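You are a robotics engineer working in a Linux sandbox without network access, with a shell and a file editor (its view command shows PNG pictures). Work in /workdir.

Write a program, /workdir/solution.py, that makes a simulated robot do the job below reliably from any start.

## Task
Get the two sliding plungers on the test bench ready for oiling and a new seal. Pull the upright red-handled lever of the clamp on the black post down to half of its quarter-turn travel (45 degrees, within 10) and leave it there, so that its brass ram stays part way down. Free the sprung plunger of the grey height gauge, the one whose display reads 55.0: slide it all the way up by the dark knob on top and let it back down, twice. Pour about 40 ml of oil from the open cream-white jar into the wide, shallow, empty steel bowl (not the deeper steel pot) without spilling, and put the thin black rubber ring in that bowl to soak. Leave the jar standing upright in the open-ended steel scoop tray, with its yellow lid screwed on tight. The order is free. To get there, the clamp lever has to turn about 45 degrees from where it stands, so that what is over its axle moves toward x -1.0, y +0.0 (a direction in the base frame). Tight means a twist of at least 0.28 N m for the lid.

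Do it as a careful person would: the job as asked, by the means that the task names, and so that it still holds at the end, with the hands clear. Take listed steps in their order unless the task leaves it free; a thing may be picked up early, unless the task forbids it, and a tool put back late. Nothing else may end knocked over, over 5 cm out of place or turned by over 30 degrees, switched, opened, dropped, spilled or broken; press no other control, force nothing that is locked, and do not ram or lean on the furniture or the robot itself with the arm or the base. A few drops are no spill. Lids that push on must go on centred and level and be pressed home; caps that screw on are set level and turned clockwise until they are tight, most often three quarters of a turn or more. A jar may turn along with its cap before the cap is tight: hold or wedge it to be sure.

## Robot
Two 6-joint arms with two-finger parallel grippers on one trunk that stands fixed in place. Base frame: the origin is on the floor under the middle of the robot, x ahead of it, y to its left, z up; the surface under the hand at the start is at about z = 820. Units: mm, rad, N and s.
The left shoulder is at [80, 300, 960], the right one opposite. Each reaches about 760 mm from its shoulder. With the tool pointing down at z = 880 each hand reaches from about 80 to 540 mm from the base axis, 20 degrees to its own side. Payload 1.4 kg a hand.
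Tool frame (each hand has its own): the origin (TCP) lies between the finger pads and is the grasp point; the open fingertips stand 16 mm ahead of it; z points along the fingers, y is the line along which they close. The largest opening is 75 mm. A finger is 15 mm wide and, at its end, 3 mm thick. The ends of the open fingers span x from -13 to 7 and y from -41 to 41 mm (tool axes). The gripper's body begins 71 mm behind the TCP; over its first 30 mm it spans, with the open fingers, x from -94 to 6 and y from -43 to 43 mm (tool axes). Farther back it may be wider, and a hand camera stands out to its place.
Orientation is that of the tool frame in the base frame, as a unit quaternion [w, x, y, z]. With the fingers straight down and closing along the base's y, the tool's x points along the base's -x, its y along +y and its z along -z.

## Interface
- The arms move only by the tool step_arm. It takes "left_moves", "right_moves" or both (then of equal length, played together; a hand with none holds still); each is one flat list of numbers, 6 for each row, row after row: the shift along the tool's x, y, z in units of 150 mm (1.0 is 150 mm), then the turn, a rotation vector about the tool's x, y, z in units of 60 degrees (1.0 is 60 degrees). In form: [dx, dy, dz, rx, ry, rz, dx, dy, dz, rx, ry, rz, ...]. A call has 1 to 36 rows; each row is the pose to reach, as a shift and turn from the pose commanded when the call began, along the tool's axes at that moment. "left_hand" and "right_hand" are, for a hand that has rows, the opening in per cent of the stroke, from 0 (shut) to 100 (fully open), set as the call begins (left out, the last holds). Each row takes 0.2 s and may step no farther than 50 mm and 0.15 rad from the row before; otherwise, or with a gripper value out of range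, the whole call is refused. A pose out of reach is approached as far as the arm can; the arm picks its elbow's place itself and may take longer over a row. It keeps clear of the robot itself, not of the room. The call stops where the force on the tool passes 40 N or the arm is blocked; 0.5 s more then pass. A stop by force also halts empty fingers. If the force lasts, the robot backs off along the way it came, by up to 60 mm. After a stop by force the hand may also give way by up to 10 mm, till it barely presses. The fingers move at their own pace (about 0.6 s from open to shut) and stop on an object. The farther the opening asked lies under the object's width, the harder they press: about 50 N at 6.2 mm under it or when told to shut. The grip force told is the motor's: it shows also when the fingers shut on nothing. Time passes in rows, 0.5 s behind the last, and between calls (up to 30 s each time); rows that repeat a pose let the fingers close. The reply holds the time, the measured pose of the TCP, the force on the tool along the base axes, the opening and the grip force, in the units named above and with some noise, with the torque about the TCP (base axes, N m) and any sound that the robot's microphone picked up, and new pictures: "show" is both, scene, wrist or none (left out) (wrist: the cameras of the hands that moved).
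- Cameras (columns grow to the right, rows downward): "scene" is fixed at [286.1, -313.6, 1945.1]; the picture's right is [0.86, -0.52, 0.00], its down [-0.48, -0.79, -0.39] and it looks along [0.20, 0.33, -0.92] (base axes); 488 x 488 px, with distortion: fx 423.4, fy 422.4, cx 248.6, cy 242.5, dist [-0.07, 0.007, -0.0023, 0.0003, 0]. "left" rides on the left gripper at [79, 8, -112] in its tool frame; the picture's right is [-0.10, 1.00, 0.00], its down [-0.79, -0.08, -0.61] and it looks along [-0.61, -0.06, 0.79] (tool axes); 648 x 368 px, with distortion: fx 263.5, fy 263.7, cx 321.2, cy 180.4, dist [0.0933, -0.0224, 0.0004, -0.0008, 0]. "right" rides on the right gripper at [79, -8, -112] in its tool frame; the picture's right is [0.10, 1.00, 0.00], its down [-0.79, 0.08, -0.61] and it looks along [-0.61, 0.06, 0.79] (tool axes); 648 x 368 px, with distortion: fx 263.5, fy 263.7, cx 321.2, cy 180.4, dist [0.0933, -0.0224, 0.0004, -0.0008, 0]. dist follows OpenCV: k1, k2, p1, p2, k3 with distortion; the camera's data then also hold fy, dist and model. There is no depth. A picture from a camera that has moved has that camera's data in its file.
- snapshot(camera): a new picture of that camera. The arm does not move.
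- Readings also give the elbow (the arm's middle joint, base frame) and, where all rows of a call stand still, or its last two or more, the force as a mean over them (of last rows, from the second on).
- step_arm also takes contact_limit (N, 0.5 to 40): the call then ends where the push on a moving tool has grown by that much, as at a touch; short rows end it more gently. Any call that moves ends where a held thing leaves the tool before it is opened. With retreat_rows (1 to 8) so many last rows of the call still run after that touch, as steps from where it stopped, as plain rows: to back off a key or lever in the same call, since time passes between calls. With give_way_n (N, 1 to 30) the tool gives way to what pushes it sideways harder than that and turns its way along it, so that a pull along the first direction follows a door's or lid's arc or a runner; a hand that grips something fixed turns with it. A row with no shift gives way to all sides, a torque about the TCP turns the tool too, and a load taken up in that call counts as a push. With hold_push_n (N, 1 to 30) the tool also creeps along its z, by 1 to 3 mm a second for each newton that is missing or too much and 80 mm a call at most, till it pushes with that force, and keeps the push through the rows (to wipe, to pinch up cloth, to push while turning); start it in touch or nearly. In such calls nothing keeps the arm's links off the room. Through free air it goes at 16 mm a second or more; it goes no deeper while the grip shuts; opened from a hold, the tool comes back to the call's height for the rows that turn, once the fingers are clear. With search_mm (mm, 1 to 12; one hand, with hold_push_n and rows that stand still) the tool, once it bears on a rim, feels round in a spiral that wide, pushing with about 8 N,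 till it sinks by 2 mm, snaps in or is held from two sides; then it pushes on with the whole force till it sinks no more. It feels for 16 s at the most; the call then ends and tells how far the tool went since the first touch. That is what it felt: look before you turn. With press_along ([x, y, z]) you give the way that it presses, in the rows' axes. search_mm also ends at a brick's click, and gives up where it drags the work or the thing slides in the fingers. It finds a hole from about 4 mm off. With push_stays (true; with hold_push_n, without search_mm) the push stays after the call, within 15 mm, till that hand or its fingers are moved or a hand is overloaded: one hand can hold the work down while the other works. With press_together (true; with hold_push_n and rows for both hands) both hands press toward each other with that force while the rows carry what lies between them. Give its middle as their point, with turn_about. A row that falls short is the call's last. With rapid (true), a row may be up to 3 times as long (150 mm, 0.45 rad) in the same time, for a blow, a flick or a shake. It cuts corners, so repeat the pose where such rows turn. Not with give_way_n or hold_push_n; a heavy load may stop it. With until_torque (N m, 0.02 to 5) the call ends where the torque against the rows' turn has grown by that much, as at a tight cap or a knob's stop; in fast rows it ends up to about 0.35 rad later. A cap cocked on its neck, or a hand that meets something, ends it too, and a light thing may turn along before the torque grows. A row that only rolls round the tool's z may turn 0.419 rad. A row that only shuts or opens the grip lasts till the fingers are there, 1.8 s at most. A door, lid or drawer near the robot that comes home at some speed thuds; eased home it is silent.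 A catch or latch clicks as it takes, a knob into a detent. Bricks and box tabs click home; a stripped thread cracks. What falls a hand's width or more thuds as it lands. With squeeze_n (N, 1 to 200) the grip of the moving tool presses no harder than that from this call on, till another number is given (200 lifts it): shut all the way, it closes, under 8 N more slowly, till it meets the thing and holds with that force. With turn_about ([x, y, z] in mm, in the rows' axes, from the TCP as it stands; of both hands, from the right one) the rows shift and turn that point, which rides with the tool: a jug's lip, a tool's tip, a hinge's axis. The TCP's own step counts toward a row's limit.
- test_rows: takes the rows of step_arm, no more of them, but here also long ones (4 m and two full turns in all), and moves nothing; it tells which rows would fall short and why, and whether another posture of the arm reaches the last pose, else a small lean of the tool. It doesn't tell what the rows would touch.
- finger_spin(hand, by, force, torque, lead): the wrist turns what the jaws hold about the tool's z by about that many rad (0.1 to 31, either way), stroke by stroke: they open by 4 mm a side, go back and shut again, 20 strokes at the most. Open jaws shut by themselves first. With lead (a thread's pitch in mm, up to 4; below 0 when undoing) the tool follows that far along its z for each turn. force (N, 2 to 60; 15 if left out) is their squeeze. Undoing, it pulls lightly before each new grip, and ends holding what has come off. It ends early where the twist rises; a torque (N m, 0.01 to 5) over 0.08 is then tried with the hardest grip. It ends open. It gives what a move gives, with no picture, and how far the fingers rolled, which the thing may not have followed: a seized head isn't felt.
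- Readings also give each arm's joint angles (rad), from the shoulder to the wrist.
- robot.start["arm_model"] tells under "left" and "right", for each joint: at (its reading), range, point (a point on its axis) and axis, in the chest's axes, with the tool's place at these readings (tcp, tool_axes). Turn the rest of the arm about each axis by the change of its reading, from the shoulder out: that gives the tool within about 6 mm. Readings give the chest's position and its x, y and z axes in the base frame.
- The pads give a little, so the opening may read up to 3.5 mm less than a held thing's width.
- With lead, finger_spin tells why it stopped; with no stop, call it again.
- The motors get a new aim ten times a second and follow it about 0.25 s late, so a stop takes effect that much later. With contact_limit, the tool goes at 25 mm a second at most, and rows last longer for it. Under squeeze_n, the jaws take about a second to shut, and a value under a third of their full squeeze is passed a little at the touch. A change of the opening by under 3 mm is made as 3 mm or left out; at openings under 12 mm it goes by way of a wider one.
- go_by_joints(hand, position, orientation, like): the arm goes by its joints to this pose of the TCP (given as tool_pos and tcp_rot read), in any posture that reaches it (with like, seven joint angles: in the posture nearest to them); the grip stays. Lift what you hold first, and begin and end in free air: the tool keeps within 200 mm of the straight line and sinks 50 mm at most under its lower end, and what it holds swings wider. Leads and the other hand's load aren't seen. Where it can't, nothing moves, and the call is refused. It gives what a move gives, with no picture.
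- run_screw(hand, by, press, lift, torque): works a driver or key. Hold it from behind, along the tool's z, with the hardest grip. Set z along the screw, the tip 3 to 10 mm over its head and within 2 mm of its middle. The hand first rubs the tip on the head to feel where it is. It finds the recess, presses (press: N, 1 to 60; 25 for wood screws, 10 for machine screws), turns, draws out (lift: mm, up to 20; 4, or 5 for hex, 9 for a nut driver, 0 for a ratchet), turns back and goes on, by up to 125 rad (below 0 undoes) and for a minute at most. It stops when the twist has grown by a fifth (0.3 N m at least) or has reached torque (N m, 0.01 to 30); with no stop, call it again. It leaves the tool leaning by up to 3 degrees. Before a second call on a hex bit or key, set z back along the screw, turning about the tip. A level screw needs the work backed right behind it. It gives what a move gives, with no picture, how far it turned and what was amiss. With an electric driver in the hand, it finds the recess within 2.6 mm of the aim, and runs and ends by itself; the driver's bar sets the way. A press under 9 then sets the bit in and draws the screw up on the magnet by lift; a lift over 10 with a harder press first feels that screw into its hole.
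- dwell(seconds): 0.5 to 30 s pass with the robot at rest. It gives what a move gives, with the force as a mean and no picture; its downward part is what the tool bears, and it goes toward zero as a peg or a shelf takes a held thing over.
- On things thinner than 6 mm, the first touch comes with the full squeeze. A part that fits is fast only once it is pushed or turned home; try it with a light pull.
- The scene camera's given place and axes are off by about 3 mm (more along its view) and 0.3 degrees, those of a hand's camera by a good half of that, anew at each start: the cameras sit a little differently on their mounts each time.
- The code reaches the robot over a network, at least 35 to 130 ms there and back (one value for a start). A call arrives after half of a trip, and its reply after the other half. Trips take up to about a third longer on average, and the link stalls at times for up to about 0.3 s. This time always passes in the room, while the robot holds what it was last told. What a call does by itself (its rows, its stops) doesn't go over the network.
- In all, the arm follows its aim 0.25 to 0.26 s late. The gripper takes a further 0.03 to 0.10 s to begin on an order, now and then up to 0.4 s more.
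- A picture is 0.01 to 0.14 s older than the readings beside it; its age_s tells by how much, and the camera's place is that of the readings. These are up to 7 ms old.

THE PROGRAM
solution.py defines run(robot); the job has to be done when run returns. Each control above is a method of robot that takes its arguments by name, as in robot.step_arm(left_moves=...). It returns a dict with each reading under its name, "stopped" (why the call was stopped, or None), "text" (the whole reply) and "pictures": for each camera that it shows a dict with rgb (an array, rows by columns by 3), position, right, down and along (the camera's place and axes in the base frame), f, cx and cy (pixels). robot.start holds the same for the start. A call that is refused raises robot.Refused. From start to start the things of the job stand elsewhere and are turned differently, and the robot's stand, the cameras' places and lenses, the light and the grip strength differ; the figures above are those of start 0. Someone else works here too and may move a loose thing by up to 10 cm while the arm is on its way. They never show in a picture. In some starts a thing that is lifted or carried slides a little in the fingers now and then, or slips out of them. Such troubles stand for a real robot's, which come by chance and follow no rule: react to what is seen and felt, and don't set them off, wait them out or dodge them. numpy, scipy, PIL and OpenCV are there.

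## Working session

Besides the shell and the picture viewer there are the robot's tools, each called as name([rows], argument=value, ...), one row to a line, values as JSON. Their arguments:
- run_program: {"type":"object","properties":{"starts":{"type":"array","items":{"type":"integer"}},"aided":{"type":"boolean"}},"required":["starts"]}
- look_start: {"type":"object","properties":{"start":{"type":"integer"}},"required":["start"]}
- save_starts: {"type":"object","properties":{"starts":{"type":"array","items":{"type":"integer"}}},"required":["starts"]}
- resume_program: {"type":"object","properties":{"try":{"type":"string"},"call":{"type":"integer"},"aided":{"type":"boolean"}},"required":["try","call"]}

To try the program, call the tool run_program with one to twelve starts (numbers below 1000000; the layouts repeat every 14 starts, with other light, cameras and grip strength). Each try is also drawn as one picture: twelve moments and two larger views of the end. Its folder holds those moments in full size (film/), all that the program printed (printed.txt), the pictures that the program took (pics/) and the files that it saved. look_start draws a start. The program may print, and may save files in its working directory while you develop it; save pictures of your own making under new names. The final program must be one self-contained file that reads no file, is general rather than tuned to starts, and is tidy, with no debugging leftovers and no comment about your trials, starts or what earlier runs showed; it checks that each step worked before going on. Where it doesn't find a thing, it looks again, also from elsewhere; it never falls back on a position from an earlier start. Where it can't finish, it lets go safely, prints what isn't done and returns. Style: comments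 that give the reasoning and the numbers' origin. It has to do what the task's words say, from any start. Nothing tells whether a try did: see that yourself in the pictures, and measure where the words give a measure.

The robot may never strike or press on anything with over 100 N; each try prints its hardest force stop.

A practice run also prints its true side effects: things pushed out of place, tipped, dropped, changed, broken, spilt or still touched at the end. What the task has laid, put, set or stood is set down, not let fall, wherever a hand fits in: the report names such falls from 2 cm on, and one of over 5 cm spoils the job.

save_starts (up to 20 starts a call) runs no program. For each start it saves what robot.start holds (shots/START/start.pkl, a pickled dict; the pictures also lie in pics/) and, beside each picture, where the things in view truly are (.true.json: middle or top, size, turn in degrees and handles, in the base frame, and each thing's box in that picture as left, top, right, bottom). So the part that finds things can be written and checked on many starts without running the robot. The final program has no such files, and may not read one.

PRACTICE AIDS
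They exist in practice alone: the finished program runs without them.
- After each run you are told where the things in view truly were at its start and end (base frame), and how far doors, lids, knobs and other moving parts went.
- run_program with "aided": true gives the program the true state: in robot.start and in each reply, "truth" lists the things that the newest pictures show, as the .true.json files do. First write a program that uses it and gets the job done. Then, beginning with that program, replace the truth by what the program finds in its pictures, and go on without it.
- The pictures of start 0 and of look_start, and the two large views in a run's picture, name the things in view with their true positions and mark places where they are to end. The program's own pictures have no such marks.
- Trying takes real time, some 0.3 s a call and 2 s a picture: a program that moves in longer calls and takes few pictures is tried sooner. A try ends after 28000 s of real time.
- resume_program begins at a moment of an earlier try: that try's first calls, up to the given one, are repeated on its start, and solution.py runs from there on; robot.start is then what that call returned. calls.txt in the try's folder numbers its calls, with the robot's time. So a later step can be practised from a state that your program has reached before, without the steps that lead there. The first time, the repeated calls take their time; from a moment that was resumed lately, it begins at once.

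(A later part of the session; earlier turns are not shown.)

View /workdir/v/m0.png

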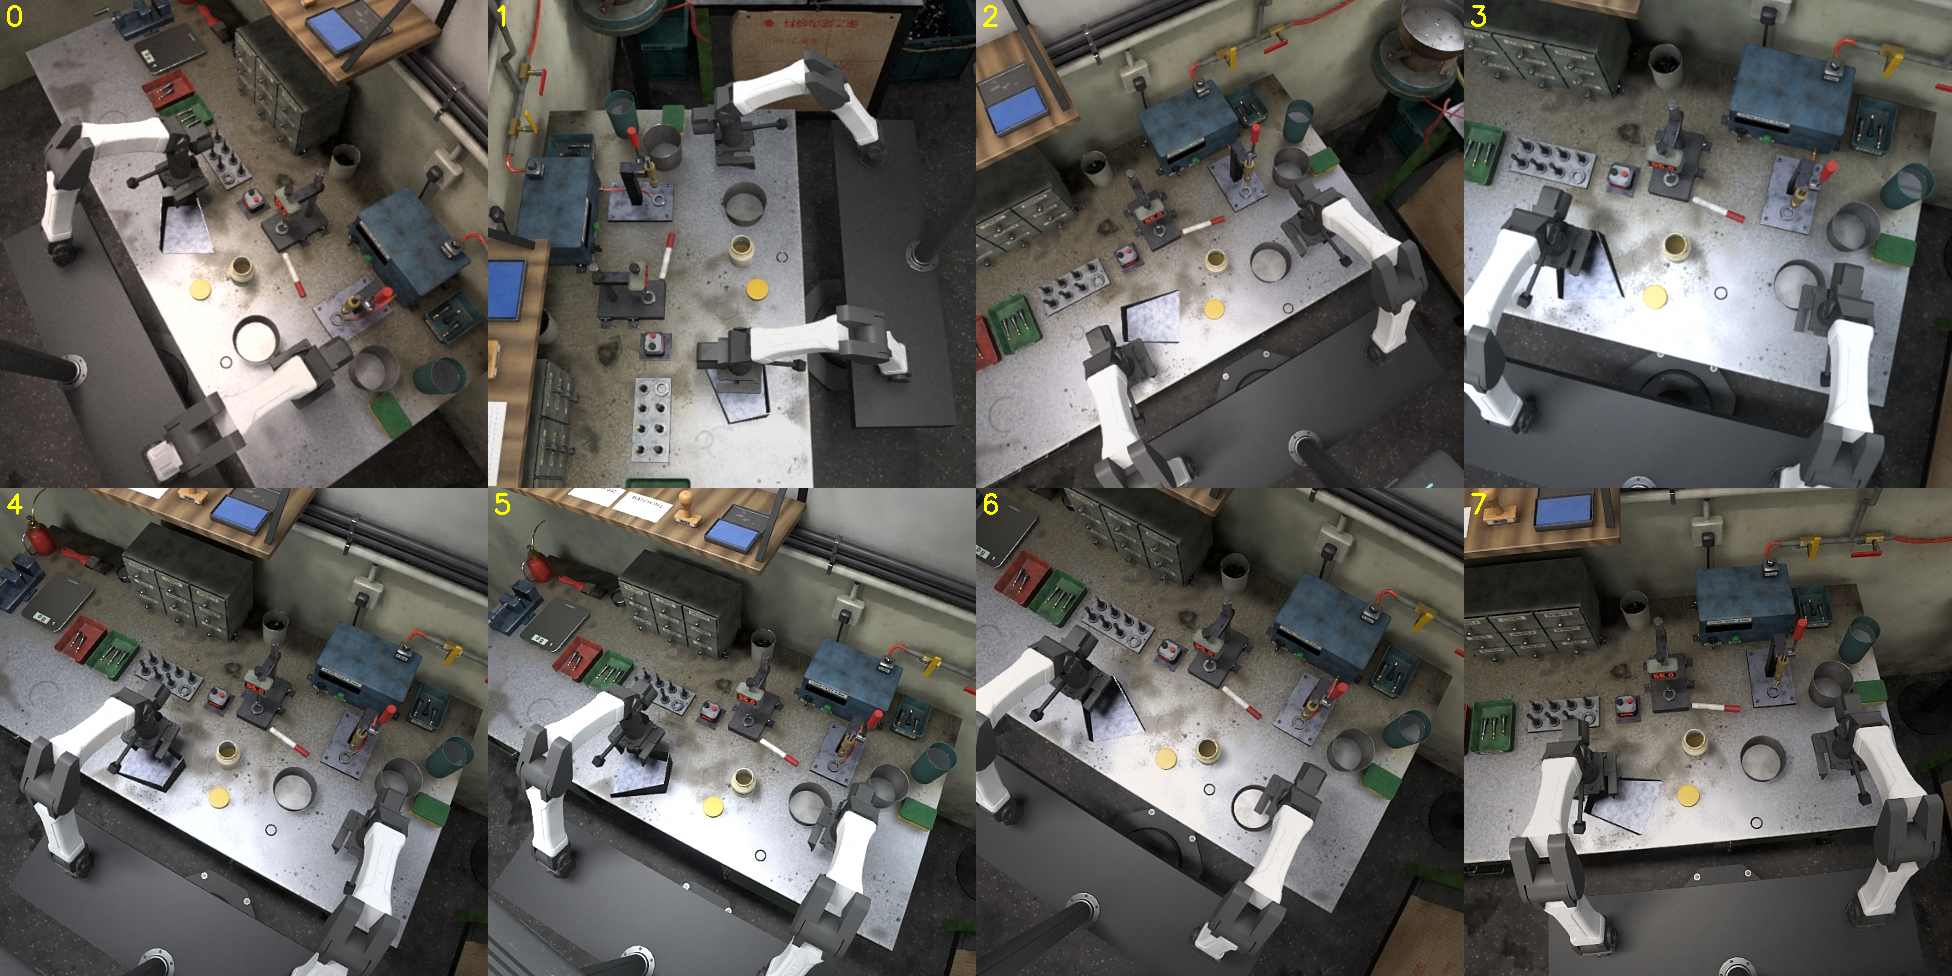

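View /workdir/v/s0.png

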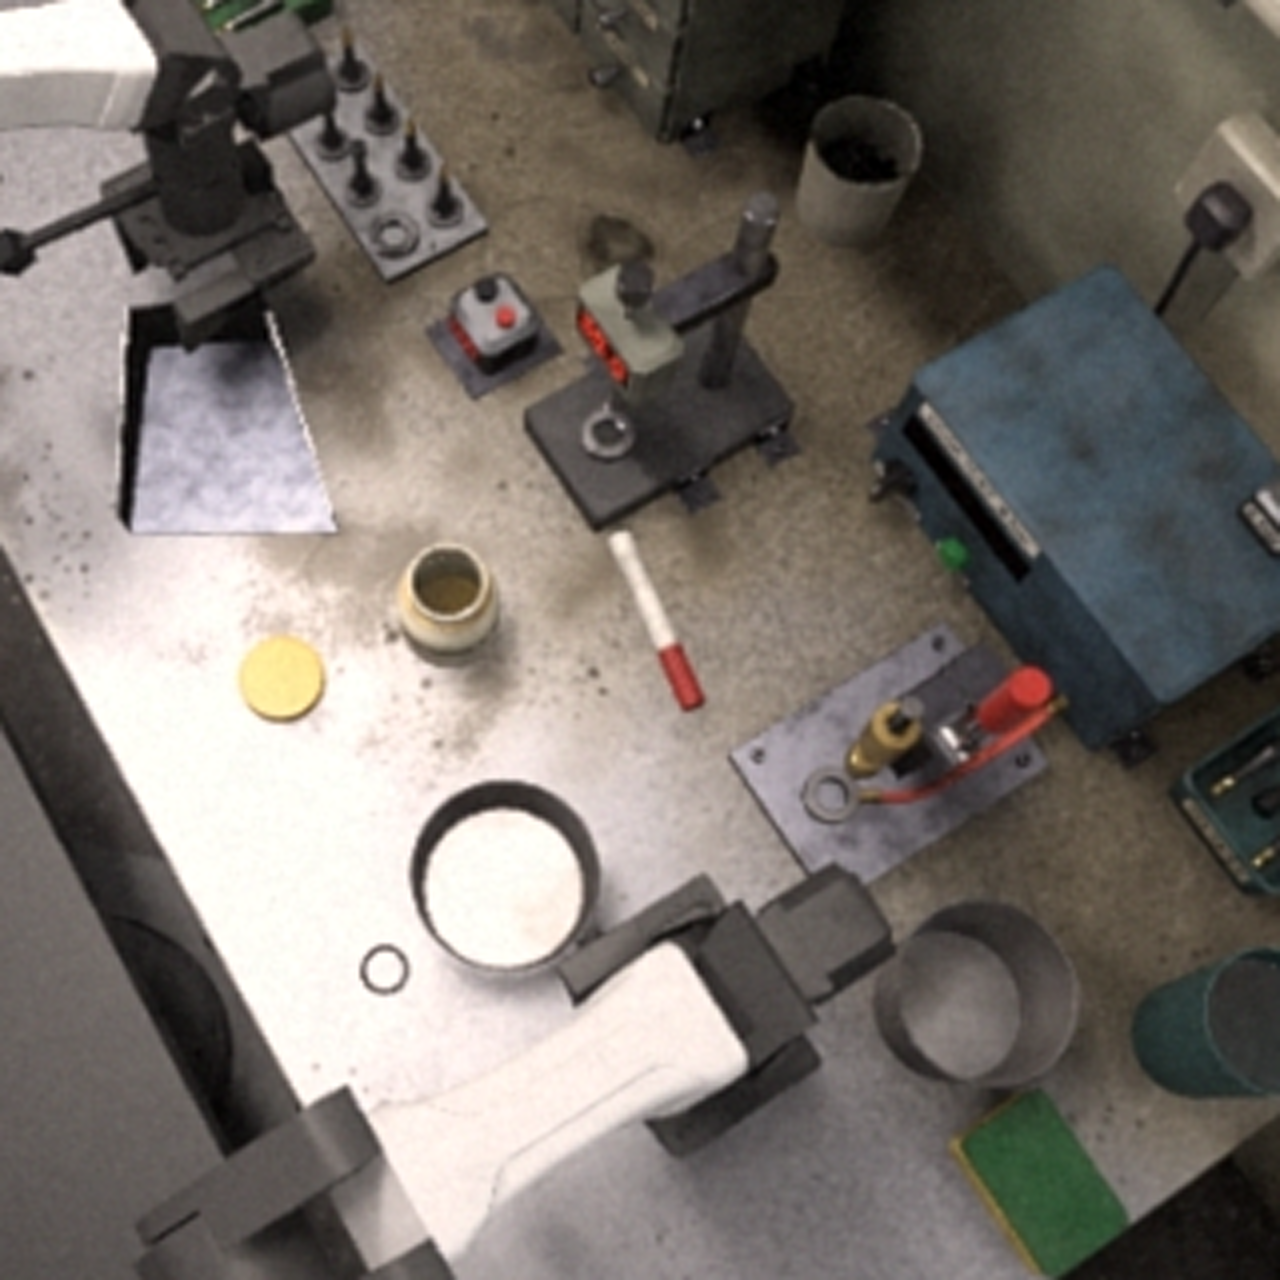

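```bash
cd /workdir; cat > dump.py <<'E'
import json,pickle,glob,os,sys
for s in sorted(map(int,os.listdir('shots'))):
    f=f'shots/{s}/pics/000_scene.true.json'
    if not os.path.exists(f): continue
    t=json.load(open(f))['things']
    c=json.load(open(f'shots/{s}/pics/000_scene.json'))
    d={}
    for x in t:
        if 'centre' in x: d[x['name']]=x
    g=lambda n:[int(v) for v in d[n]['centre'][:2]] if n in d else None
    print(s,'cam',[int(v) for v in c['position']],c['f'],'gauge',g('gauge lifting knob'),'jar',g('assembly oil jar'),'lid',g('lid'),'ring',g('rubber o-ring'),'bowl',g('weighing bowl'),'tray',g('steel scoop tray'),d['steel scoop tray']['yaw'] if 'steel scoop tray' in d else None)
E
python3 dump.py
```

```text
0 cam [286, -313, 1945] 423.4 gauge [620, 60] jar [459, 8] lid None ring [303, -173] bowl [396, -167] tray [386, 212] 70.0
1 cam [440, 553, 2253] 575.0 gauge [670, 110] jar [431, -16] lid [390, 80] ring [321, -14] bowl [421, -158] tray [433, 334] 106.0
2 cam [247, 77, 1984] 403.5 gauge [670, 60] jar [503, -40] lid [390, 30] ring [288, -158] bowl [425, -175] tray [442, 195] 73.0
3 cam [376, -66, 1976] 482.3 gauge [670, 110] jar [513, 56] lid [390, 80] ring [436, -69] bowl [493, -239] tray [414, 255] 26.0
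4 cam [198, -123, 1949] 412.2 gauge [670, 110] jar [502, 113] lid [390, 80] ring [381, -86] bowl [502, -93] tray [386, 295] -90.0
5 cam [136, -169, 1943] 400.7 gauge [670, 60] jar [485, -18] lid [390, 30] ring [331, -148] bowl [512, -209] tray [383, 264] -64.0
6 cam [339, -185, 1976] 429.3 gauge [670, 60] jar [463, -60] lid None ring [380, -113] bowl [396, -239] tray [417, 232] 53.0
7 cam [181, 34, 1950] 435.0 gauge [670, 110] jar [519, 50] lid [390, 80] ring [304, -89] bowl [462, -121] tray [384, 246] 76.0
8 cam [472, -405, 2292] 613.6 gauge [670, 60] jar [482, -13] lid [390, 30] ring [399, -202] bowl [511, -170] tray [471, 308] 15.0
9 cam [360, -112, 1990] 428.8 gauge [670, 60] jar [495, 9] lid None ring [300, -41] bowl [419, -183] tray [423, 168] 95.0
10 cam [58, 181, 1931] 415.2 gauge [620, 60] jar [448, 10] lid None ring [350, -151] bowl [453, -181] tray [438, 238] -144.0
12 cam [379, -159, 2001] 384.6 gauge [670, 60] jar [453, -46] lid [390, 30] ring [385, -212] bowl [503, -203] tray [372, 190] 151.0
13 cam [260, -282, 1955] 436.4 gauge [670, 60] jar [503, -18] lid [390, 30] ring [487, -155] bowl [365, -199] tray [459, 190] 12.0
14 cam [269, 18, 1997] 437.0 gauge [620, 60] jar [459, 8] lid None ring [303, -173] bowl [396, -167] tray [386, 212] 70.0
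15 cam [274, 446, 2285] 531.9 gauge [670, 110] jar [431, -16] lid [390, 80] ring [321, -14] bowl [421, -158] tray [433, 334] 106.0
16 cam [247, -148, 1975] 426.3 gauge [670, 60] jar [503, -40] lid [390, 30] ring [288, -158] bowl [425, -175] tray [442, 195] 73.0
17 cam [142, 196, 1914] 423.7 gauge [670, 110] jar [513, 56] lid [390, 80] ring [436, -69] bowl [493, -239] tray [414, 255] 26.0
18 cam [142, -156, 1927] 411.1 gauge [670, 110] jar [502, 113] lid [390, 80] ring [381, -86] bowl [502, -93] tray [386, 295] -90.0
19 cam [257, 24, 1989] 413.7 gauge [670, 60] jar [485, -18] lid [390, 30] ring [331, -148] bowl [512, -209] tray [383, 264] -64.0
```

View /workdir/v/m1.png

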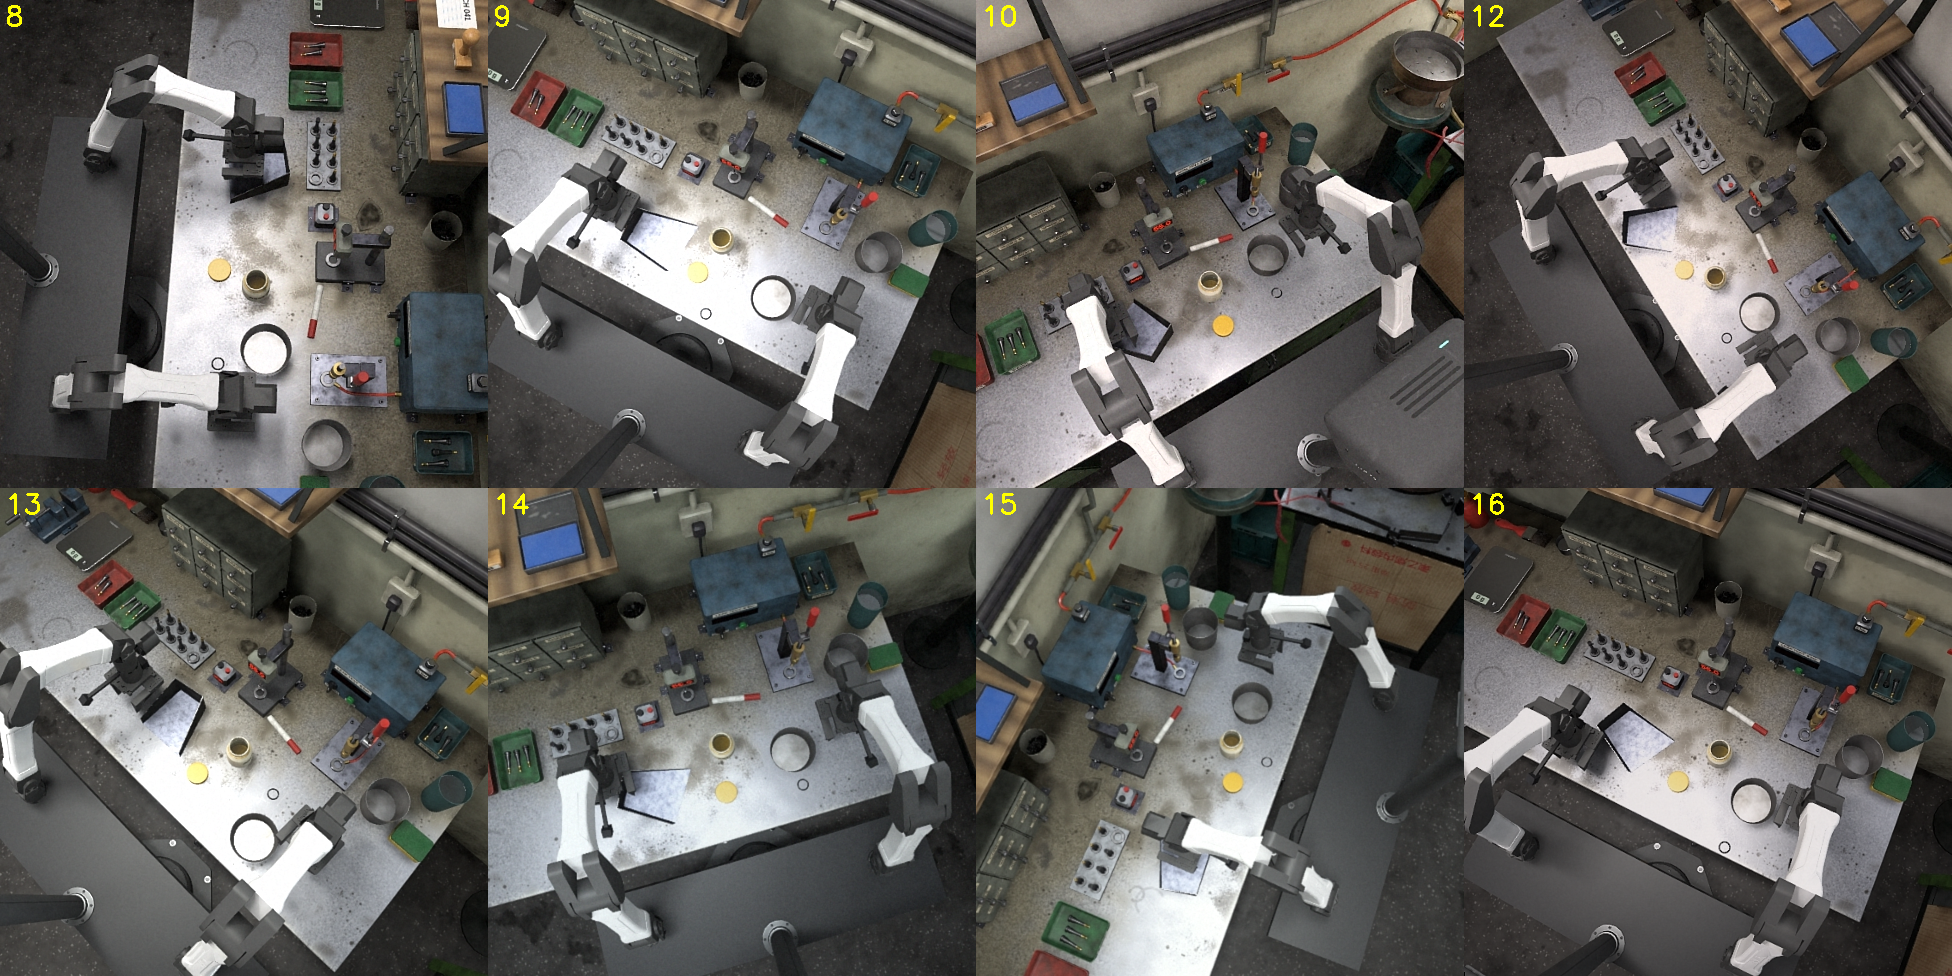

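look_start(start=25)

```text
start 25: the simulator could not run this start; take another
```

```bash
mkdir -p /workdir/dev; cd /workdir/dev; cat > base0.py <<'E'
import numpy as np, cv2, pickle, time
from scipy.spatial.transform import Rotation as Rot
A=np.array
def rv(v): return Rot.from_rotvec(v).as_matrix()
def logR(R): return Rot.from_matrix(R).as_rotvec()
def q2R(q): return Rot.from_quat([q[1],q[2],q[3],q[0]]).as_matrix()
def R2q(R):
    q=Rot.from_matrix(R).as_quat(); return [float(q[3]),float(q[0]),float(q[1]),float(q[2])]
def Rz(d): return rv([0,0,np.radians(d)])
def Ry(d): return rv([0,np.radians(d),0])
def Rx(d): return rv([np.radians(d),0,0])
DOWN=np.diag([-1.,1,-1])
def ori(head,pitch,roll=0):
    "heading of fingers, pitch below the horizontal (90 = down), roll about tool z"
    return Rz(head)@Ry(pitch-90)@DOWN@Rz(roll)
J=[0,1,3,4,5,6]
class Kin:
    def __init__(s,m,chest):
        s.at=A(m['at'])[J]; s.rng=A(m['range'])[J]; s.pt=A(m['point'])[J]+chest
        s.ax=A(m['axis'])[J]; s.ax/=np.linalg.norm(s.ax,axis=1)[:,None]
        s.tcp=A(m['tcp'])+chest; u,_,v=np.linalg.svd(A(m['tool_axes']).T); s.R0=u@v
    def fk(s,q,full=False):
        R=np.eye(3); t=np.zeros(3); P=[];X=[]
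        Rs=rv(s.ax*(q-s.at)[:,None])
        for i in range(6):
            P.append(R@s.pt[i]+t); X.append(R@s.ax[i])
            t=t+R@(s.pt[i]-Rs[i]@s.pt[i]); R=R@Rs[i]
        p=R@s.tcp+t
        if full: return p,R@s.R0,A(P),A(X)
        return p,R@s.R0
    def ik(s,p,R,q0,n=60):
        q=A(q0,float)
        for _ in range(n):
            pp,RR,P,X=s.fk(q,True)
            e=np.r_[(p-pp)/200,logR(R@RR.T)]
            if np.abs(e).max()<1e-4: break
            Jm=np.vstack([np.cross(X,pp-P).T/200,X.T])
            d=np.linalg.solve(Jm.T@Jm+1e-3*np.eye(6),Jm.T@e)
            d*=min(1,0.4/np.abs(d).max())
            q=np.clip(q+d,s.rng[:,0],s.rng[:,1])
        return q,np.linalg.norm(e)*200
    def margin(s,q): return np.minimum(q-s.rng[:,0],s.rng[:,1]-q)
class Arm:
    def __init__(s,W,side):
        s.W=W; s.side=side; st=W.robot.start
        s.kin=Kin(st['arm_model'][side],A(st['chest position']))
    def take(s,r):
        k=s.side
        s.p=A(r[k+'_tool_pos'],float); s.R=q2R(r[k+'_tcp_rot']); s.q=A(r[k+'_joint angles'])[J]
        s.F=A(r[k+'_force']); s.T=A(r[k+'_torque']); s.open=r[k+'_opening']; s.gf=r[k+'_gripper_force']
    def rows(s,poses):
        out=[]
        for p,R in poses: out+=list(s.R.T@(p-s.p)/150)+list(logR(s.R.T@R)/(np.pi/3))
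        return [float(x) for x in out]
    def line(s,p,R,step=40,rstep=0.13,p0=None,R0=None):
        p0=s.p if p0 is None else p0; R0=s.R if R0 is None else R0
        w=logR(R0.T@R); n=int(max(1,np.ceil(np.linalg.norm(p-p0)/step),np.ceil(np.linalg.norm(w)/rstep)))
        return [(p0+(p-p0)*i/n,R0@rv(w*i/n)) for i in range(1,n+1)]
    def go(s,p,R=None,step=40,rstep=0.13,hand=None,hold=0,**kw):
        R=s.R if R is None else R
        ps=s.line(A(p,float),R,step,rstep); ps+=ps[-1:]*hold
        while ps:
            a={s.side+'_moves':s.rows(ps[:36])}
            if hand is not None: a[s.side+'_hand']=hand
            r=s.W.do('step_arm',**a,**kw); ps=ps[36:]
            if r['stopped']: print('STOP',r['stopped']); break
        return r
    def grip(s,pct,n=4,**kw):
        return s.W.do('step_arm',**{s.side+'_moves':[0.]*6*n,s.side+'_hand':pct},**kw)
    def st(s): return f"{s.side} p={s.p.round(1)} F={s.F} T={s.T} open={s.open} gf={s.gf} q={s.q.round(2)}"
class World:
    def __init__(s,robot):
        s.robot=robot; s.L=Arm(s,'left'); s.R=Arm(s,'right'); s.last=robot.start; s.log=[]
        for a in (s.L,s.R): a.take(robot.start)
    def do(s,name,**kw):
        r=getattr(s.robot,name)(**kw); s.last=r
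        if 'left_tool_pos' in r:
            for a in (s.L,s.R): a.take(r)
        return r
    def snap(s,cam,tag=''):
        r=s.do('snapshot',camera=cam)
        s.log.append(dict(tag=tag,cam=cam,pic=r['pictures'][cam],truth=r.get('truth'),arms={a.side:(a.p,a.R,a.q,a.open) for a in (s.L,s.R)}))
        return r['pictures'][cam]
    def save(s): pickle.dump(s.log,open('log.pkl','wb'))
E
cat > t1.py <<'E'
from base0 import *
np.set_printoptions(precision=2,suppress=True,linewidth=150)
d=pickle.load(open('../shots/0/start.pkl','rb'))
KL=Kin(d['arm_model']['left'],A(d['chest position'])); KR=Kin(d['arm_model']['right'],A(d['chest position']))
print(KL.fk(KL.at)); print(q2R(d['left_tcp_rot']))
print(KR.fk(KR.at)); print(q2R(d['right_tcp_rot']))
def t(K,p,h,pi,ro=0):
    q,e=K.ik(A(p,float),ori(h,pi,ro),K.at); print(p,h,pi,ro,'q',q,'err %.1f'%e,'margin %.2f'%K.margin(q).min())
for pi in (0,15,30,45,60): 
    t(KL,[670,60,1069],-20,pi); t(KL,[670,60,1112],-20,pi)
for pi in (0,15,30,45,60): 
    t(KR,[688,-209,1105],0,pi); t(KR,[638,-259,1105],0,pi); t(KR,[560,-259,1075],0,pi)
for p in ([520,50,900],[500,113,900],[500,-40,900],[460,-60,900],[495,309,900],[495,309,1000]):
    h=np.degrees(np.arctan2(p[1]-300,p[0]-60))
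    for pi in (90,75,60,45,30): t(KL,p,h,pi)
E
python3 t1.py
```

```text
(array([399.3, 300.3, 885.2]), array([[-1.  ,  0.  ,  0.01],
       [ 0.  ,  1.  , -0.01],
       [-0.01, -0.01, -1.  ]]))
[[-1.    0.    0.01]
 [-0.    1.   -0.01]
 [-0.01 -0.01 -1.  ]]
(array([ 395. , -297.3,  884.2]), array([[-1.  , -0.01, -0.01],
       [-0.01,  1.  ,  0.01],
       [ 0.01,  0.01, -1.  ]]))
[[-1.   -0.01 -0.01]
 [-0.01  1.    0.01]
 [ 0.01  0.01 -1.  ]]
[670, 60, 1069] -20 0 0 q [ 0.38  0.61  1.46 -0.49  1.61 -0.  ] err 0.0 margin 1.04
[670, 60, 1112] -20 0 0 q [ 0.38  0.58  1.33 -0.34  1.61 -0.  ] err 0.0 margin 1.20
[670, 60, 1069] -20 15 0 q [0.38 0.66 1.12 0.04 1.6  0.01] err 0.0 margin 1.09
[670, 60, 1112] -20 15 0 q [0.38 0.69 0.91 0.23 1.6  0.01] err 0.0 margin 0.87
[670, 60, 1069] -20 30 0 q [0.38 1.07 0.16 0.85 1.6  0.02] err 7.6 margin 0.13
[670, 60, 1112] -20 30 0 q [0.38 1.07 0.03 0.98 1.6  0.02] err 29.2 margin 0.00
[670, 60, 1069] -20 45 0 q [0.38 1.11 0.03 1.18 1.59 0.02] err 64.2 margin 0.00
[670, 60, 1112] -20 45 0 q [0.38 1.05 0.03 1.22 1.59 0.02] err 85.6 margin 0.00
[670, 60, 1069] -20 60 0 q [0.38 1.12 0.03 1.41 1.58 0.02] err 121.5 margin 0.00
[670, 60, 1112] -20 60 0 q [0.38 1.06 0.03 1.45 1.58 0.02] err 143.0 margin 0.00
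[688, -209, 1105] 0 0 0 q [ 0.19  0.51  1.47 -0.41  1.77  0.  ] err 0.0 margin 1.13
[638, -259, 1105] 0 0 0 q [ 0.1   0.29  1.78 -0.5   1.67  0.  ] err 0.0 margin 1.04
[560, -259, 1075] 0 0 0 q [ 0.12  0.05  2.19 -0.67  1.69  0.  ] err 0.0 margin 0.86
[688, -209, 1105] 0 15 0 q [0.19 0.58 1.11 0.14 1.75 0.05] err 0.0 margin 1.08
[638, -259, 1105] 0 15 0 q [0.1  0.34 1.47 0.02 1.66 0.02] err 0.0 margin 1.44
[560, -259, 1075] 0 15 0 q [ 0.12  0.05  1.94 -0.15  1.68  0.03] err 0.0 margin 1.12
[688, -209, 1105] 0 30 0 q [0.18 1.06 0.03 1.   1.72 0.09] err 11.5 margin 0.00
[638, -259, 1105] 0 30 0 q [0.09 0.53 0.98 0.59 1.65 0.05] err 0.0 margin 0.95
[560, -259, 1075] 0 30 0 q [0.11 0.17 1.59 0.34 1.66 0.05] err 0.0 margin 1.20
[688, -209, 1105] 0 45 0 q [0.17 1.04 0.03 1.25 1.69 0.12] err 67.7 margin 0.00
[638, -259, 1105] 0 45 0 q [0.08 0.98 0.03 1.33 1.63 0.06] err 27.9 margin 0.00
[560, -259, 1075] 0 45 0 q [0.1  0.4  1.12 0.84 1.64 0.07] err 0.0 margin 0.70
[688, -209, 1105] 0 60 0 q [0.15 1.05 0.03 1.47 1.65 0.13] err 124.5 margin 0.00
[638, -259, 1105] 0 60 0 q [0.08 1.   0.03 1.54 1.61 0.07] err 83.0 margin 0.00
[560, -259, 1075] 0 60 0 q [0.09 0.96 0.03 1.54 1.62 0.08] err 10.7 margin 0.00
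[520, 50, 900] -28.523118606312032 90 0 q [0.5  1.34 0.03 1.54 1.57 0.  ] err 44.6 margin 0.00
[520, 50, 900] -28.523118606312032 75 0 q [0.5  1.21 0.24 1.43 1.57 0.  ] err 0.8 margin 0.11
[520, 50, 900] -28.523118606312032 60 0 q [0.5  0.71 1.23 0.68 1.57 0.  ] err 0.0 margin 0.85
[520, 50, 900] -28.523118606312032 45 0 q [0.5  0.51 1.66 0.18 1.57 0.  ] err 0.0 margin 1.35
[520, 50, 900] -28.523118606312032 30 0 q [ 0.5   0.43  1.98 -0.32  1.57  0.  ] err 0.0 margin 1.07
[500, 113, 900] -23.025492008528037 90 0 q [0.4  1.32 0.03 1.54 1.57 0.  ] err 25.3 margin 0.00
[500, 113, 900] -23.025492008528037 75 0 q [0.4  0.78 1.04 1.05 1.57 0.  ] err 0.0 margin 0.48
[500, 113, 900] -23.025492008528037 60 0 q [0.4  0.52 1.53 0.57 1.57 0.  ] err 0.0 margin 0.97
[500, 113, 900] -23.025492008528037 45 0 q [0.4  0.35 1.9  0.11 1.57 0.  ] err 0.0 margin 1.16
[500, 113, 900] -23.025492008528037 30 0 q [ 0.4   0.28  2.19 -0.38  1.57  0.  ] err 0.0 margin 0.86
[500, -40, 900] -37.69424046668917 90 0 q [0.66 1.28 0.18 1.54 1.57 0.  ] err 73.1 margin 0.00
[500, -40, 900] -37.69424046668917 75 0 q [0.66 1.13 0.43 1.3  1.57 0.  ] err 31.0 margin 0.24
[500, -40, 900] -37.69424046668917 60 0 q [0.66 0.87 0.94 0.81 1.57 0.  ] err 0.0 margin 0.73
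[500, -40, 900] -37.69424046668917 45 0 q [0.66 0.63 1.47 0.25 1.57 0.  ] err 0.0 margin 1.28
[500, -40, 900] -37.69424046668917 30 0 q [ 0.66  0.53  1.82 -0.26  1.57  0.  ] err 0.0 margin 1.23
[460, -60, 900] -41.98721249581666 90 0 q [0.73 1.15 0.43 1.36 1.57 0.  ] err 53.6 margin 0.17
[460, -60, 900] -41.98721249581666 75 0 q [0.73 1.12 0.43 1.32 1.57 0.  ] err 15.8 margin 0.22
[460, -60, 900] -41.98721249581666 60 0 q [0.73 0.77 1.11 0.73 1.57 0.  ] err 0.0 margin 0.80
[460, -60, 900] -41.98721249581666 45 0 q [0.73 0.56 1.58 0.21 1.57 0.  ] err 0.0 margin 1.32
[460, -60, 900] -41.98721249581666 30 0 q [ 0.73  0.47  1.91 -0.29  1.57  0.  ] err 0.0 margin 1.14
[495, 309, 900] 1.1852608186223967 90 0 q [-0.02  0.9   0.84  1.4   1.57 -0.  ] err 0.0 margin 0.14
[495, 309, 900] 1.1852608186223967 75 0 q [-0.02  0.58  1.37  0.92  1.57 -0.  ] err 0.0 margin 0.61
[495, 309, 900] 1.1852608186223967 60 0 q [-0.02  0.36  1.76  0.5   1.57 -0.  ] err 0.0 margin 1.04
[495, 309, 900] 1.1852608186223967 45 0 q [-0.02  0.2   2.09  0.06  1.57 -0.  ] err 0.0 margin 0.96
[495, 309, 900] 1.1852608186223967 30 0 q [-0.02  0.14  2.38 -0.42  1.57 -0.  ] err 0.0 margin 0.68
[495, 309, 1000] 1.1852608186223967 90 0 q [-0.02  1.09  0.03  1.54  1.57 -0.  ] err 78.7 margin 0.00
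[495, 309, 1000] 1.1852608186223967 75 0 q [-0.02  0.62  0.92  1.34  1.57 -0.  ] err 0.0 margin 0.19
[495, 309, 1000] 1.1852608186223967 60 0 q [-0.02  0.31  1.42  0.88  1.57 -0.  ] err 0.0 margin 0.65
[495, 309, 1000] 1.1852608186223967 45 0 q [-0.02  0.09  1.8   0.46  1.57 -0.  ] err 0.0 margin 1.08
[495, 309, 1000] 1.1852608186223967 30 0 q [-0.02 -0.06  2.13  0.02  1.57 -0.  ] err 0.0 margin 0.93
```

```bash
cd /workdir/dev; cat > t2.py <<'E'
from base0 import *
np.set_printoptions(precision=2,suppress=True,linewidth=150)
d=pickle.load(open('../shots/0/start.pkl','rb'))
K=Kin(d['arm_model']['left'],A(d['chest position']))
for pi,ro in ((90,0),(90,45),(90,90),(90,110),(80,0),(70,0),(60,0),(45,0),(30,0),(0,0)):
    print('pitch',pi,'roll',ro)
    for z in (822,860,900,930,960,1000,1050,1100):
        ok=[]
        q=K.at
        for r in range(100,760,10):
            q,e=K.ik(A([60+r,300,z],float),ori(0,pi,ro),K.at,30)
            if e<0.5 and K.margin(q).min()>0.03: ok.append(r)
        print('   z',z,(min(ok),max(ok)) if ok else None,end='')
    print()
E
python3 t2.py
```

```text
pitch 90 roll 0
   z 822 (100, 480)   z 860 (100, 470)   z 900 (100, 450)   z 930 (100, 420)   z 960 (100, 400)   z 1000 (110, 340)   z 1050 None   z 1100 None
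pitch 90 roll 45
   z 822 (100, 490)   z 860 (100, 480)   z 900 (100, 460)   z 930 (100, 440)   z 960 (100, 410)   z 1000 (120, 350)   z 1050 None   z 1100 None
pitch 90 roll 90
   z 822 (100, 520)   z 860 (100, 510)   z 900 (100, 490)   z 930 (100, 470)   z 960 (100, 440)   z 1000 (150, 380)   z 1050 None   z 1100 None
pitch 90 roll 110
   z 822 (100, 530)   z 860 (100, 520)   z 900 (100, 500)   z 930 (100, 480)   z 960 (100, 450)   z 1000 (160, 390)   z 1050 None   z 1100 None
pitch 80 roll 0
   z 822 (100, 520)   z 860 (100, 510)   z 900 (100, 500)   z 930 (100, 480)   z 960 (100, 460)   z 1000 (100, 430)   z 1050 (170, 340)   z 1100 None
pitch 70 roll 0
   z 822 (100, 560)   z 860 (100, 550)   z 900 (100, 540)   z 930 (100, 530)   z 960 (100, 510)   z 1000 (100, 490)   z 1050 (120, 440)   z 1100 (210, 340)
pitch 60 roll 0
   z 822 (120, 610)   z 860 (100, 600)   z 900 (100, 590)   z 930 (100, 570)   z 960 (100, 560)   z 1000 (100, 540)   z 1050 (100, 500)   z 1100 (140, 450)
pitch 45 roll 0
   z 822 (230, 670)   z 860 (140, 660)   z 900 (120, 650)   z 930 (100, 640)   z 960 (100, 630)   z 1000 (100, 610)   z 1050 (100, 580)   z 1100 (100, 540)
pitch 30 roll 0
   z 822 (300, 720)   z 860 (280, 710)   z 900 (190, 710)   z 930 (170, 700)   z 960 (160, 690)   z 1000 (120, 680)   z 1050 (100, 650)   z 1100 (100, 620)
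pitch 0 roll 0
   z 822 (560, 750)   z 860 (530, 750)   z 900 (480, 750)   z 930 (410, 750)   z 960 (350, 750)   z 1000 (300, 750)   z 1050 (230, 750)   z 1100 (190, 740)
```

```bash
cd /workdir/dev; cat > e1.py <<'E'
def run(robot):
    np.set_printoptions(precision=2,suppress=True,linewidth=150)
    W=World(robot); L,R=W.L,W.R
    T={t['name']:t for t in robot.start['truth'] if 'centre' in t} if isinstance(robot.start['truth'],list) else robot.start['truth']
    print(T.keys())
    jar=A(T['assembly oil jar']['centre']); knob=A(T['gauge lifting knob']['handles'][0]); lev=A(T['clamp lever']['handles'][0])
    r=L.go([380,300,1000],ori(0,60)); print(r['text']); print(r.keys())
    R.go([380,-300,1000],ori(0,60)); print(R.st())
    W.snap('scene'); W.snap('left'); W.snap('right')
    # jar from a distance
    L.go(jar+[-50,40,110],ori(-35,60)); print(L.st()); W.snap('left','jar60')
    L.go(jar+[-20,15,80],ori(-35,70)); print(L.st()); W.snap('left','jar70')
    L.go(jar+[-100,70,60],ori(-35,45)); print(L.st()); W.snap('left','jar45')
    # gauge
    L.go(knob+[-130,50,20],ori(-20,20)); print(L.st()); W.snap('left','knob20')
    L.go(knob+[-60,22,15],ori(-20,20)); print(L.st()); W.snap('left','knob20b')
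    L.go(knob+[-130,50,-40],ori(-20,45)); print(L.st()); W.snap('left','knob45')
    R.go(lev+[-130,-20,0],ori(5,20)); print(R.st()); W.snap('right','lev')
    R.go(lev+[-130,-20,-70],ori(5,45)); print(R.st()); W.snap('right','lev')
    # look at each other
    L.go([380,130,1050],ori(-90,40)); print(L.st())
    R.go([420,-100,950],ori(0,70)); print(R.st()); W.snap('left','hand'); W.snap('scene')
    L.go([380,130,1120],ori(-90,30)); print(L.st()); W.snap('left','hand')
    R.go([420,-100,950],ori(0,70,80)); print(R.st()); W.snap('left','hand'); W.snap('scene')
    W.save()
E
cat base0.py e1.py > ../solution.py
```

```text
(no output)
```

run_program(starts=[3], aided=true)

```text
start 3: the program ran to its end; ended at 26 s after 30 calls; force stops 0; side effects: none; picture: runs/003_start3/film.png
truly, at the start (base frame, mm): clamp lever middle [688.0, -208.0, 1068.0], turned to 0.0 degrees (shut 0.0, open 90.0); gauge lifting knob middle [670.0, 110.0, 1030.0], slid to -0.0 (shut 0.0, open 40.0); rubber o-ring middle [436.0, -69.0, 822.0], turned -89.0 degrees; weigh bowl top [493.0, -239.0, 824.0], turned -8.0 degrees; assembly oil jar middle [513.0, 56.0, 864.0], turned 69.0 degrees; weighing bowl middle [493.0, -239.0, 848.0], turned -8.0 degrees; steel scoop tray top [438.0, 261.0, 822.0], turned 26.0 degrees; steel scoop tray middle [414.0, 255.0, 855.0], turned 26.0 degrees; lid middle [390.0, 80.0, 827.0], turned -180.0 degrees; dust cap middle [628.0, 386.0, 889.0], turned -180.0 degrees; capped sample valve middle [628.0, 386.0, 862.0], turned -180.0 degrees; water pot middle [650.0, -330.0, 865.0], turned 180.0 degrees; tally button middle [650.0, 242.0, 880.0], slid to -0.0 (shut 0.0, open 4.0); dust cap middle [628.0, 434.0, 889.0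], turned -180.0 degrees; tally zero button middle [650.0, 215.0, 880.0], slid to -0.0 (shut 0.0, open 4.0); capped sample valve middle [628.0, 434.0, 862.0], turned -180.0 degrees
truly, at the end (base frame, mm): clamp lever middle [688.0, -208.0, 1068.0], turned to 0.0 degrees (shut 0.0, open 90.0); gauge lifting knob middle [670.0, 110.0, 1030.0], slid to -0.0 (shut 0.0, open 40.0); rubber o-ring middle [436.0, -69.0, 822.0], turned -89.0 degrees; weigh bowl top [493.0, -239.0, 824.0], turned -8.0 degrees; assembly oil jar middle [513.0, 56.0, 864.0], turned 69.0 degrees; weighing bowl middle [493.0, -239.0, 848.0], turned -8.0 degrees; lid middle [390.0, 80.0, 827.0], turned -180.0 degrees; marker cap middle [623.0, -60.0, 830.0], turned -10.0 degrees; sprung seal head middle [660.0, -180.0, 929.0], slid to -0.0 (shut 0.0, open 5.0); clamp ram middle [660.0, -180.0, 982.0], slid to 0.0 (shut 0.0, open 33.0); marker pen middle [632.0, -10.0, 829.0], turned -10.0 degrees; steel scoop tray middle [414.0, 255.0, 855.0], turned 26.0 degrees; water pot middle [650.0, -330.0, 865.0], turned 180.0 degrees; tally zero button middle [650.0, 215.0, 880.0], slid to -0.0 (shut 0.0, open 4.0); tally button middle [650.0, 242.0, 880.0], slid to -0.0 (shut 0.0, open 4.0); test button middle [820.0, -90.0, 862.0], slid to -0.0 (shut 0.0, open 4.0)
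truly, parts that move: clamp lever turns from 0 (shut) to 90 (open) degrees: 0 at the start, 0 to 0 on the way, 0 at the end; gauge lifting knob slides from 0 (shut) to 40 (open) mm: -0 at the start, -0 to -0 on the way, -0 at the end; tally button slides from 0 (shut) to 4 (open) mm: -0 at the start, -0 to -0 on the way, -0 at the end; tally zero button slides from 0 (shut) to 4 (open) mm: -0 at the start, -0 to -0 on the way, -0 at the end; clamp ram slides from 0 (shut) to 33 (open) mm: 0 at the start, 0 to 0 on the way, 0 at the end; sprung seal head slides from 0 (shut) to 5 (open) mm: -0 at the start, -0 to -0 on the way, -0 at the end; test button slides from 0 (shut) to 4 (open) mm: -0 at the start, -0 to -0 on the way, -0 at the end; tester power switch turns from 0 (shut) to 60 (open) degrees: 0 at the start, 0 to 0 on the way, 0 at the end
ight_tool_pos: [397.3, -299.5, 884.8]
right_tcp_rot: [0.001, -0.005, 1.0, -0.003]
right_force: [0.4, -0.6, -1.1]
right_torque: [0.0, 0.07, -0.01]
right_opening: 75.1
right_gripper_force: 0.1
right_joint angles: [0.005, 0.466, 0.0, 1.63, 1.044, 1.576, -0.005]
right_elbow: [198.8, -298.9, 1196.1]
left joints allow a turn about the tool's z of: [2.094, -2.094]
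chest position: [0.0, -0.0, 960.0]
chest axes: [[1.0, 0.0, 0.0], [0.0, 1.0, 0.0], [0.0, 0.0, 1.0]]
dict_keys(['stopped', 'text', 'time', 'left_tool_pos', 'left_tcp_rot', 'left_force', 'left_torque', 'left_opening', 'left_gripper_force', 'left_joint angles', 'left_elbow', 'right_tool_pos', 'right_tcp_rot', 'right_force', 'right_torque', 'right_opening', 'right_gripper_force', 'right_joint angles', 'right_elbow', "left joints allow a turn about the tool's z of", 'chest position', 'chest axes', 'truth', 'pictures'])
right p=[ 380.7 -300.3  999.6] F=[ 2.3  0.1 -0.1] T=[ 0.01  0.01 -0.03] open=75.1 gf=0.0 q=[ 0.   -0.12  1.9   0.84  1.57 -0.  ]
left p=[462.   98.3 976.4] F=[-7.9  3.2 -2.9] T=[ 0.01 -0.09  0.1 ] open=75.1 gf=0.1 q=[ 0.45  0.36  1.46  0.78  1.49 -0.13]
left p=[494.4  67.8 944.7] F=[-9.9  6.3 -2.5] T=[-0.04 -0.06 -0.08] open=75.1 gf=0.0 q=[ 0.48  0.76  0.91  1.12  1.52 -0.13]
left p=[411.  122.5 916.8] F=[ 4.2 -4.  -0.5] T=[ 0.06 -0.03  0.02] open=75.1 gf=0.1 q=[ 0.43  0.04  2.19  0.16  1.45 -0.13]
left p=[ 534.5  163.4 1093.3] F=[-6.   0.1 -3.7] T=[ 0.05  0.01 -0.06] open=75.1 gf=0.0 q=[ 0.25  0.04  1.8   0.08  1.46 -0.04]
left p=[ 613.4  134.7 1088.3] F=[-8.3  4.  -3.6] T=[-0.01 -0.12 -0.08] open=75.1 gf=0.0 q=[ 0.27  0.36  1.46  0.08  1.5  -0.02]
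left p=[ 538.8  158.2 1023.5] F=[-8.4  3.1 -4.5] T=[-0.09 -0.05 -0.05] open=75.1 gf=0.0 q=[ 0.28  0.36  1.38  0.64  1.52 -0.04]
right p=[ 552.9 -232.4 1106.4] F=[-6.8 -1.2 -2.7] T=[0.04 0.04 0.05] open=75.1 gf=0.1 q=[0.16 0.06 1.72 0.14 1.64 0.04]
right p=[ 560.  -229.6 1042.3] F=[-7.  -1.3 -4.7] T=[-0.07 -0.01 -0.02] open=75.1 gf=0.0 q=[0.16 0.36 1.32 0.65 1.63 0.04]
left p=[ 380.5  131.5 1054.1] F=[-1.2  0.8 -1.7] T=[ 0.05 -0.04  0.05] open=75.1 gf=0.0 q=[ 0.22  0.15  1.47  1.26  0.74 -1.24]
right p=[423.7 -99.1 956.1] F=[2.4 1.2 2.8] T=[-0.06  0.05  0.06] open=75.1 gf=0.2 q=[0.52 0.41 1.42 1.   1.73 0.49]
left p=[ 381.1  127.3 1118.3] F=[-7.6 -2.2 -5.8] T=[ 0.14 -0.01  0.06] open=75.1 gf=0.1 q=[ 0.16  0.2   1.23  1.45  0.55 -1.26]
right p=[418.2 -97.6 942.2] F=[5.  3.3 0.8] T=[-0.01  0.06  0.09] open=75.1 gf=0.2 q=[0.48 0.23 1.75 0.87 1.73 1.84]
```

```bash
cd /workdir; ls -R runs/003_start3; cat runs/003_start3/calls.txt | cut -c1-200 | head -40; head -30 runs/003_start3/printed.txt; ls
```

```text
runs/003_start3:
calls.txt
film
film.png
log.pkl
pics
printed.txt
solution.py

runs/003_start3/film:
00_0s.png
01_3s.png
02_3s.png
03_8s.png
04_13s.png
05_13s.png
06_20s.png
07_20s.png
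08_22s.png
09_26s.png
10_26s.png
11_26s.png

runs/003_start3/pics:
000_left.json
000_left.png
000_right.json
000_right.png
000_scene.json
000_scene.png
003_scene.json
003_scene.png
004_left.json
004_left.png
005_right.json
005_right.png
007_left.json
007_left.png
009_left.json
009_left.png
011_left.json
011_left.png
014_left.json
014_left.png
016_left.json
016_left.png
018_left.json
018_left.png
021_right.json
021_right.png
023_right.json
023_right.png
027_left.json
027_left.png
028_scene.json
028_scene.png
030_left.json
030_left.png
032_left.json
032_left.png
033_scene.json
033_scene.png
1 1.4 s step_arm
2 3.0 s step_arm
3 3.2 s snapshot
4 3.3 s snapshot
5 3.5 s snapshot
6 5.3 s step_arm
7 5.5 s snapshot
8 6.6 s step_arm
9 6.7 s snapshot
10 8.2 s step_arm
11 8.3 s snapshot
12 10.2 s step_arm
13 10.3 s snapshot
14 11.6 s step_arm
15 11.7 s snapshot
16 13.2 s step_arm
17 13.4 s snapshot
18 15.2 s step_arm
19 15.3 s snapshot
20 16.8 s step_arm
21 16.9 s snapshot
22 19.6 s step_arm
23 21.4 s step_arm
24 21.6 s snapshot
25 21.7 s snapshot
26 22.8 s step_arm
27 22.9 s snapshot
28 25.7 s step_arm
29 25.9 s snapshot
30 26.0 s snapshot
dict_keys(['clamp lever', 'gauge lifting knob', 'rubber o-ring', 'assembly oil jar', 'weighing bowl', 'steel scoop tray', 'lid', 'dust cap', 'capped sample valve', 'water pot', 'tally button', 'tally zero button'])
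time: 1.4
left_tool_pos: [380.8, 301.5, 1002.2]
left_tcp_rot: [0.255, 0.0, 0.967, 0.002]
left_force: [0.9, -0.3, -0.2]
left_torque: [0.04, 0.01, -0.01]
left_opening: 75.1
left_gripper_force: 0.3
left_joint angles: [-0.002, -0.119, 0.0, 1.887, 0.859, 1.574, -0.003]
left_elbow: [49.0, 300.2, 1222.1]
right_tool_pos: [397.3, -299.5, 884.8]
right_tcp_rot: [0.001, -0.005, 1.0, -0.003]
right_force: [0.4, -0.6, -1.1]
right_torque: [0.0, 0.07, -0.01]
right_opening: 75.1
right_gripper_force: 0.1
right_joint angles: [0.005, 0.466, 0.0, 1.63, 1.044, 1.576, -0.005]
right_elbow: [198.8, -298.9, 1196.1]
left joints allow a turn about the tool's z of: [2.094, -2.094]
chest position: [0.0, -0.0, 960.0]
chest axes: [[1.0, 0.0, 0.0], [0.0, 1.0, 0.0], [0.0, 0.0, 1.0]]
dict_keys(['stopped', 'text', 'time', 'left_tool_pos', 'left_tcp_rot', 'left_force', 'left_torque', 'left_opening', 'left_gripper_force', 'left_joint angles', 'left_elbow', 'right_tool_pos', 'right_tcp_rot', 'right_force', 'right_torque', 'right_opening', 'right_gripper_force', 'right_joint angles', 'right_elbow', "left joints allow a turn about the tool's z of", 'chest position', 'chest axes', 'truth', 'pictures'])
right p=[ 380.7 -300.3  999.6] F=[ 2.3  0.1 -0.1] T=[ 0.01  0.01 -0.03] open=75.1 gf=0.0 q=[ 0.   -0.12  1.9   0.84  1.57 -0.  ]
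left p=[462.   98.3 976.4] F=[-7.9  3.2 -2.9] T=[ 0.01 -0.09  0.1 ] open=75.1 gf=0.1 q=[ 0.45  0.36  1.46  0.78  1.49 -0.13]
left p=[494.4  67.8 944.7] F=[-9.9  6.3 -2.5] T=[-0.04 -0.06 -0.08] open=75.1 gf=0.0 q=[ 0.48  0.76  0.91  1.12  1.52 -0.13]
left p=[411.  122.5 916.8] F=[ 4.2 -4.  -0.5] T=[ 0.06 -0.03  0.02] open=75.1 gf=0.1 q=[ 0.43  0.04  2.19  0.16  1.45 -0.13]
left p=[ 534.5  163.4 1093.3] F=[-6.   0.1 -3.7] T=[ 0.05  0.01 -0.06] open=75.1 gf=0.0 q=[ 0.25  0.04  1.8   0.08  1.46 -0.04]
left p=[ 613.4  134.7 1088.3] F=[-8.3  4.  -3.6] T=[-0.01 -0.12 -0.08] open=75.1 gf=0.0 q=[ 0.27  0.36  1.46  0.08  1.5  -0.02]
left p=[ 538.8  158.2 1023.5] F=[-8.4  3.1 -4.5] T=[-0.09 -0.05 -0.05] open=75.1 gf=0.0 q=[ 0.28  0.36  1.38  0.64  1.52 -0.04]
right p=[ 552.9 -232.4 1106.4] F=[-6.8 -1.2 -2.7] T=[0.04 0.04 0.05] open=75.1 gf=0.1 q=[0.16 0.06 1.72 0.14 1.64 0.04]
dev
dump.py
pics
runs
shots
solution.py
start0
v
```

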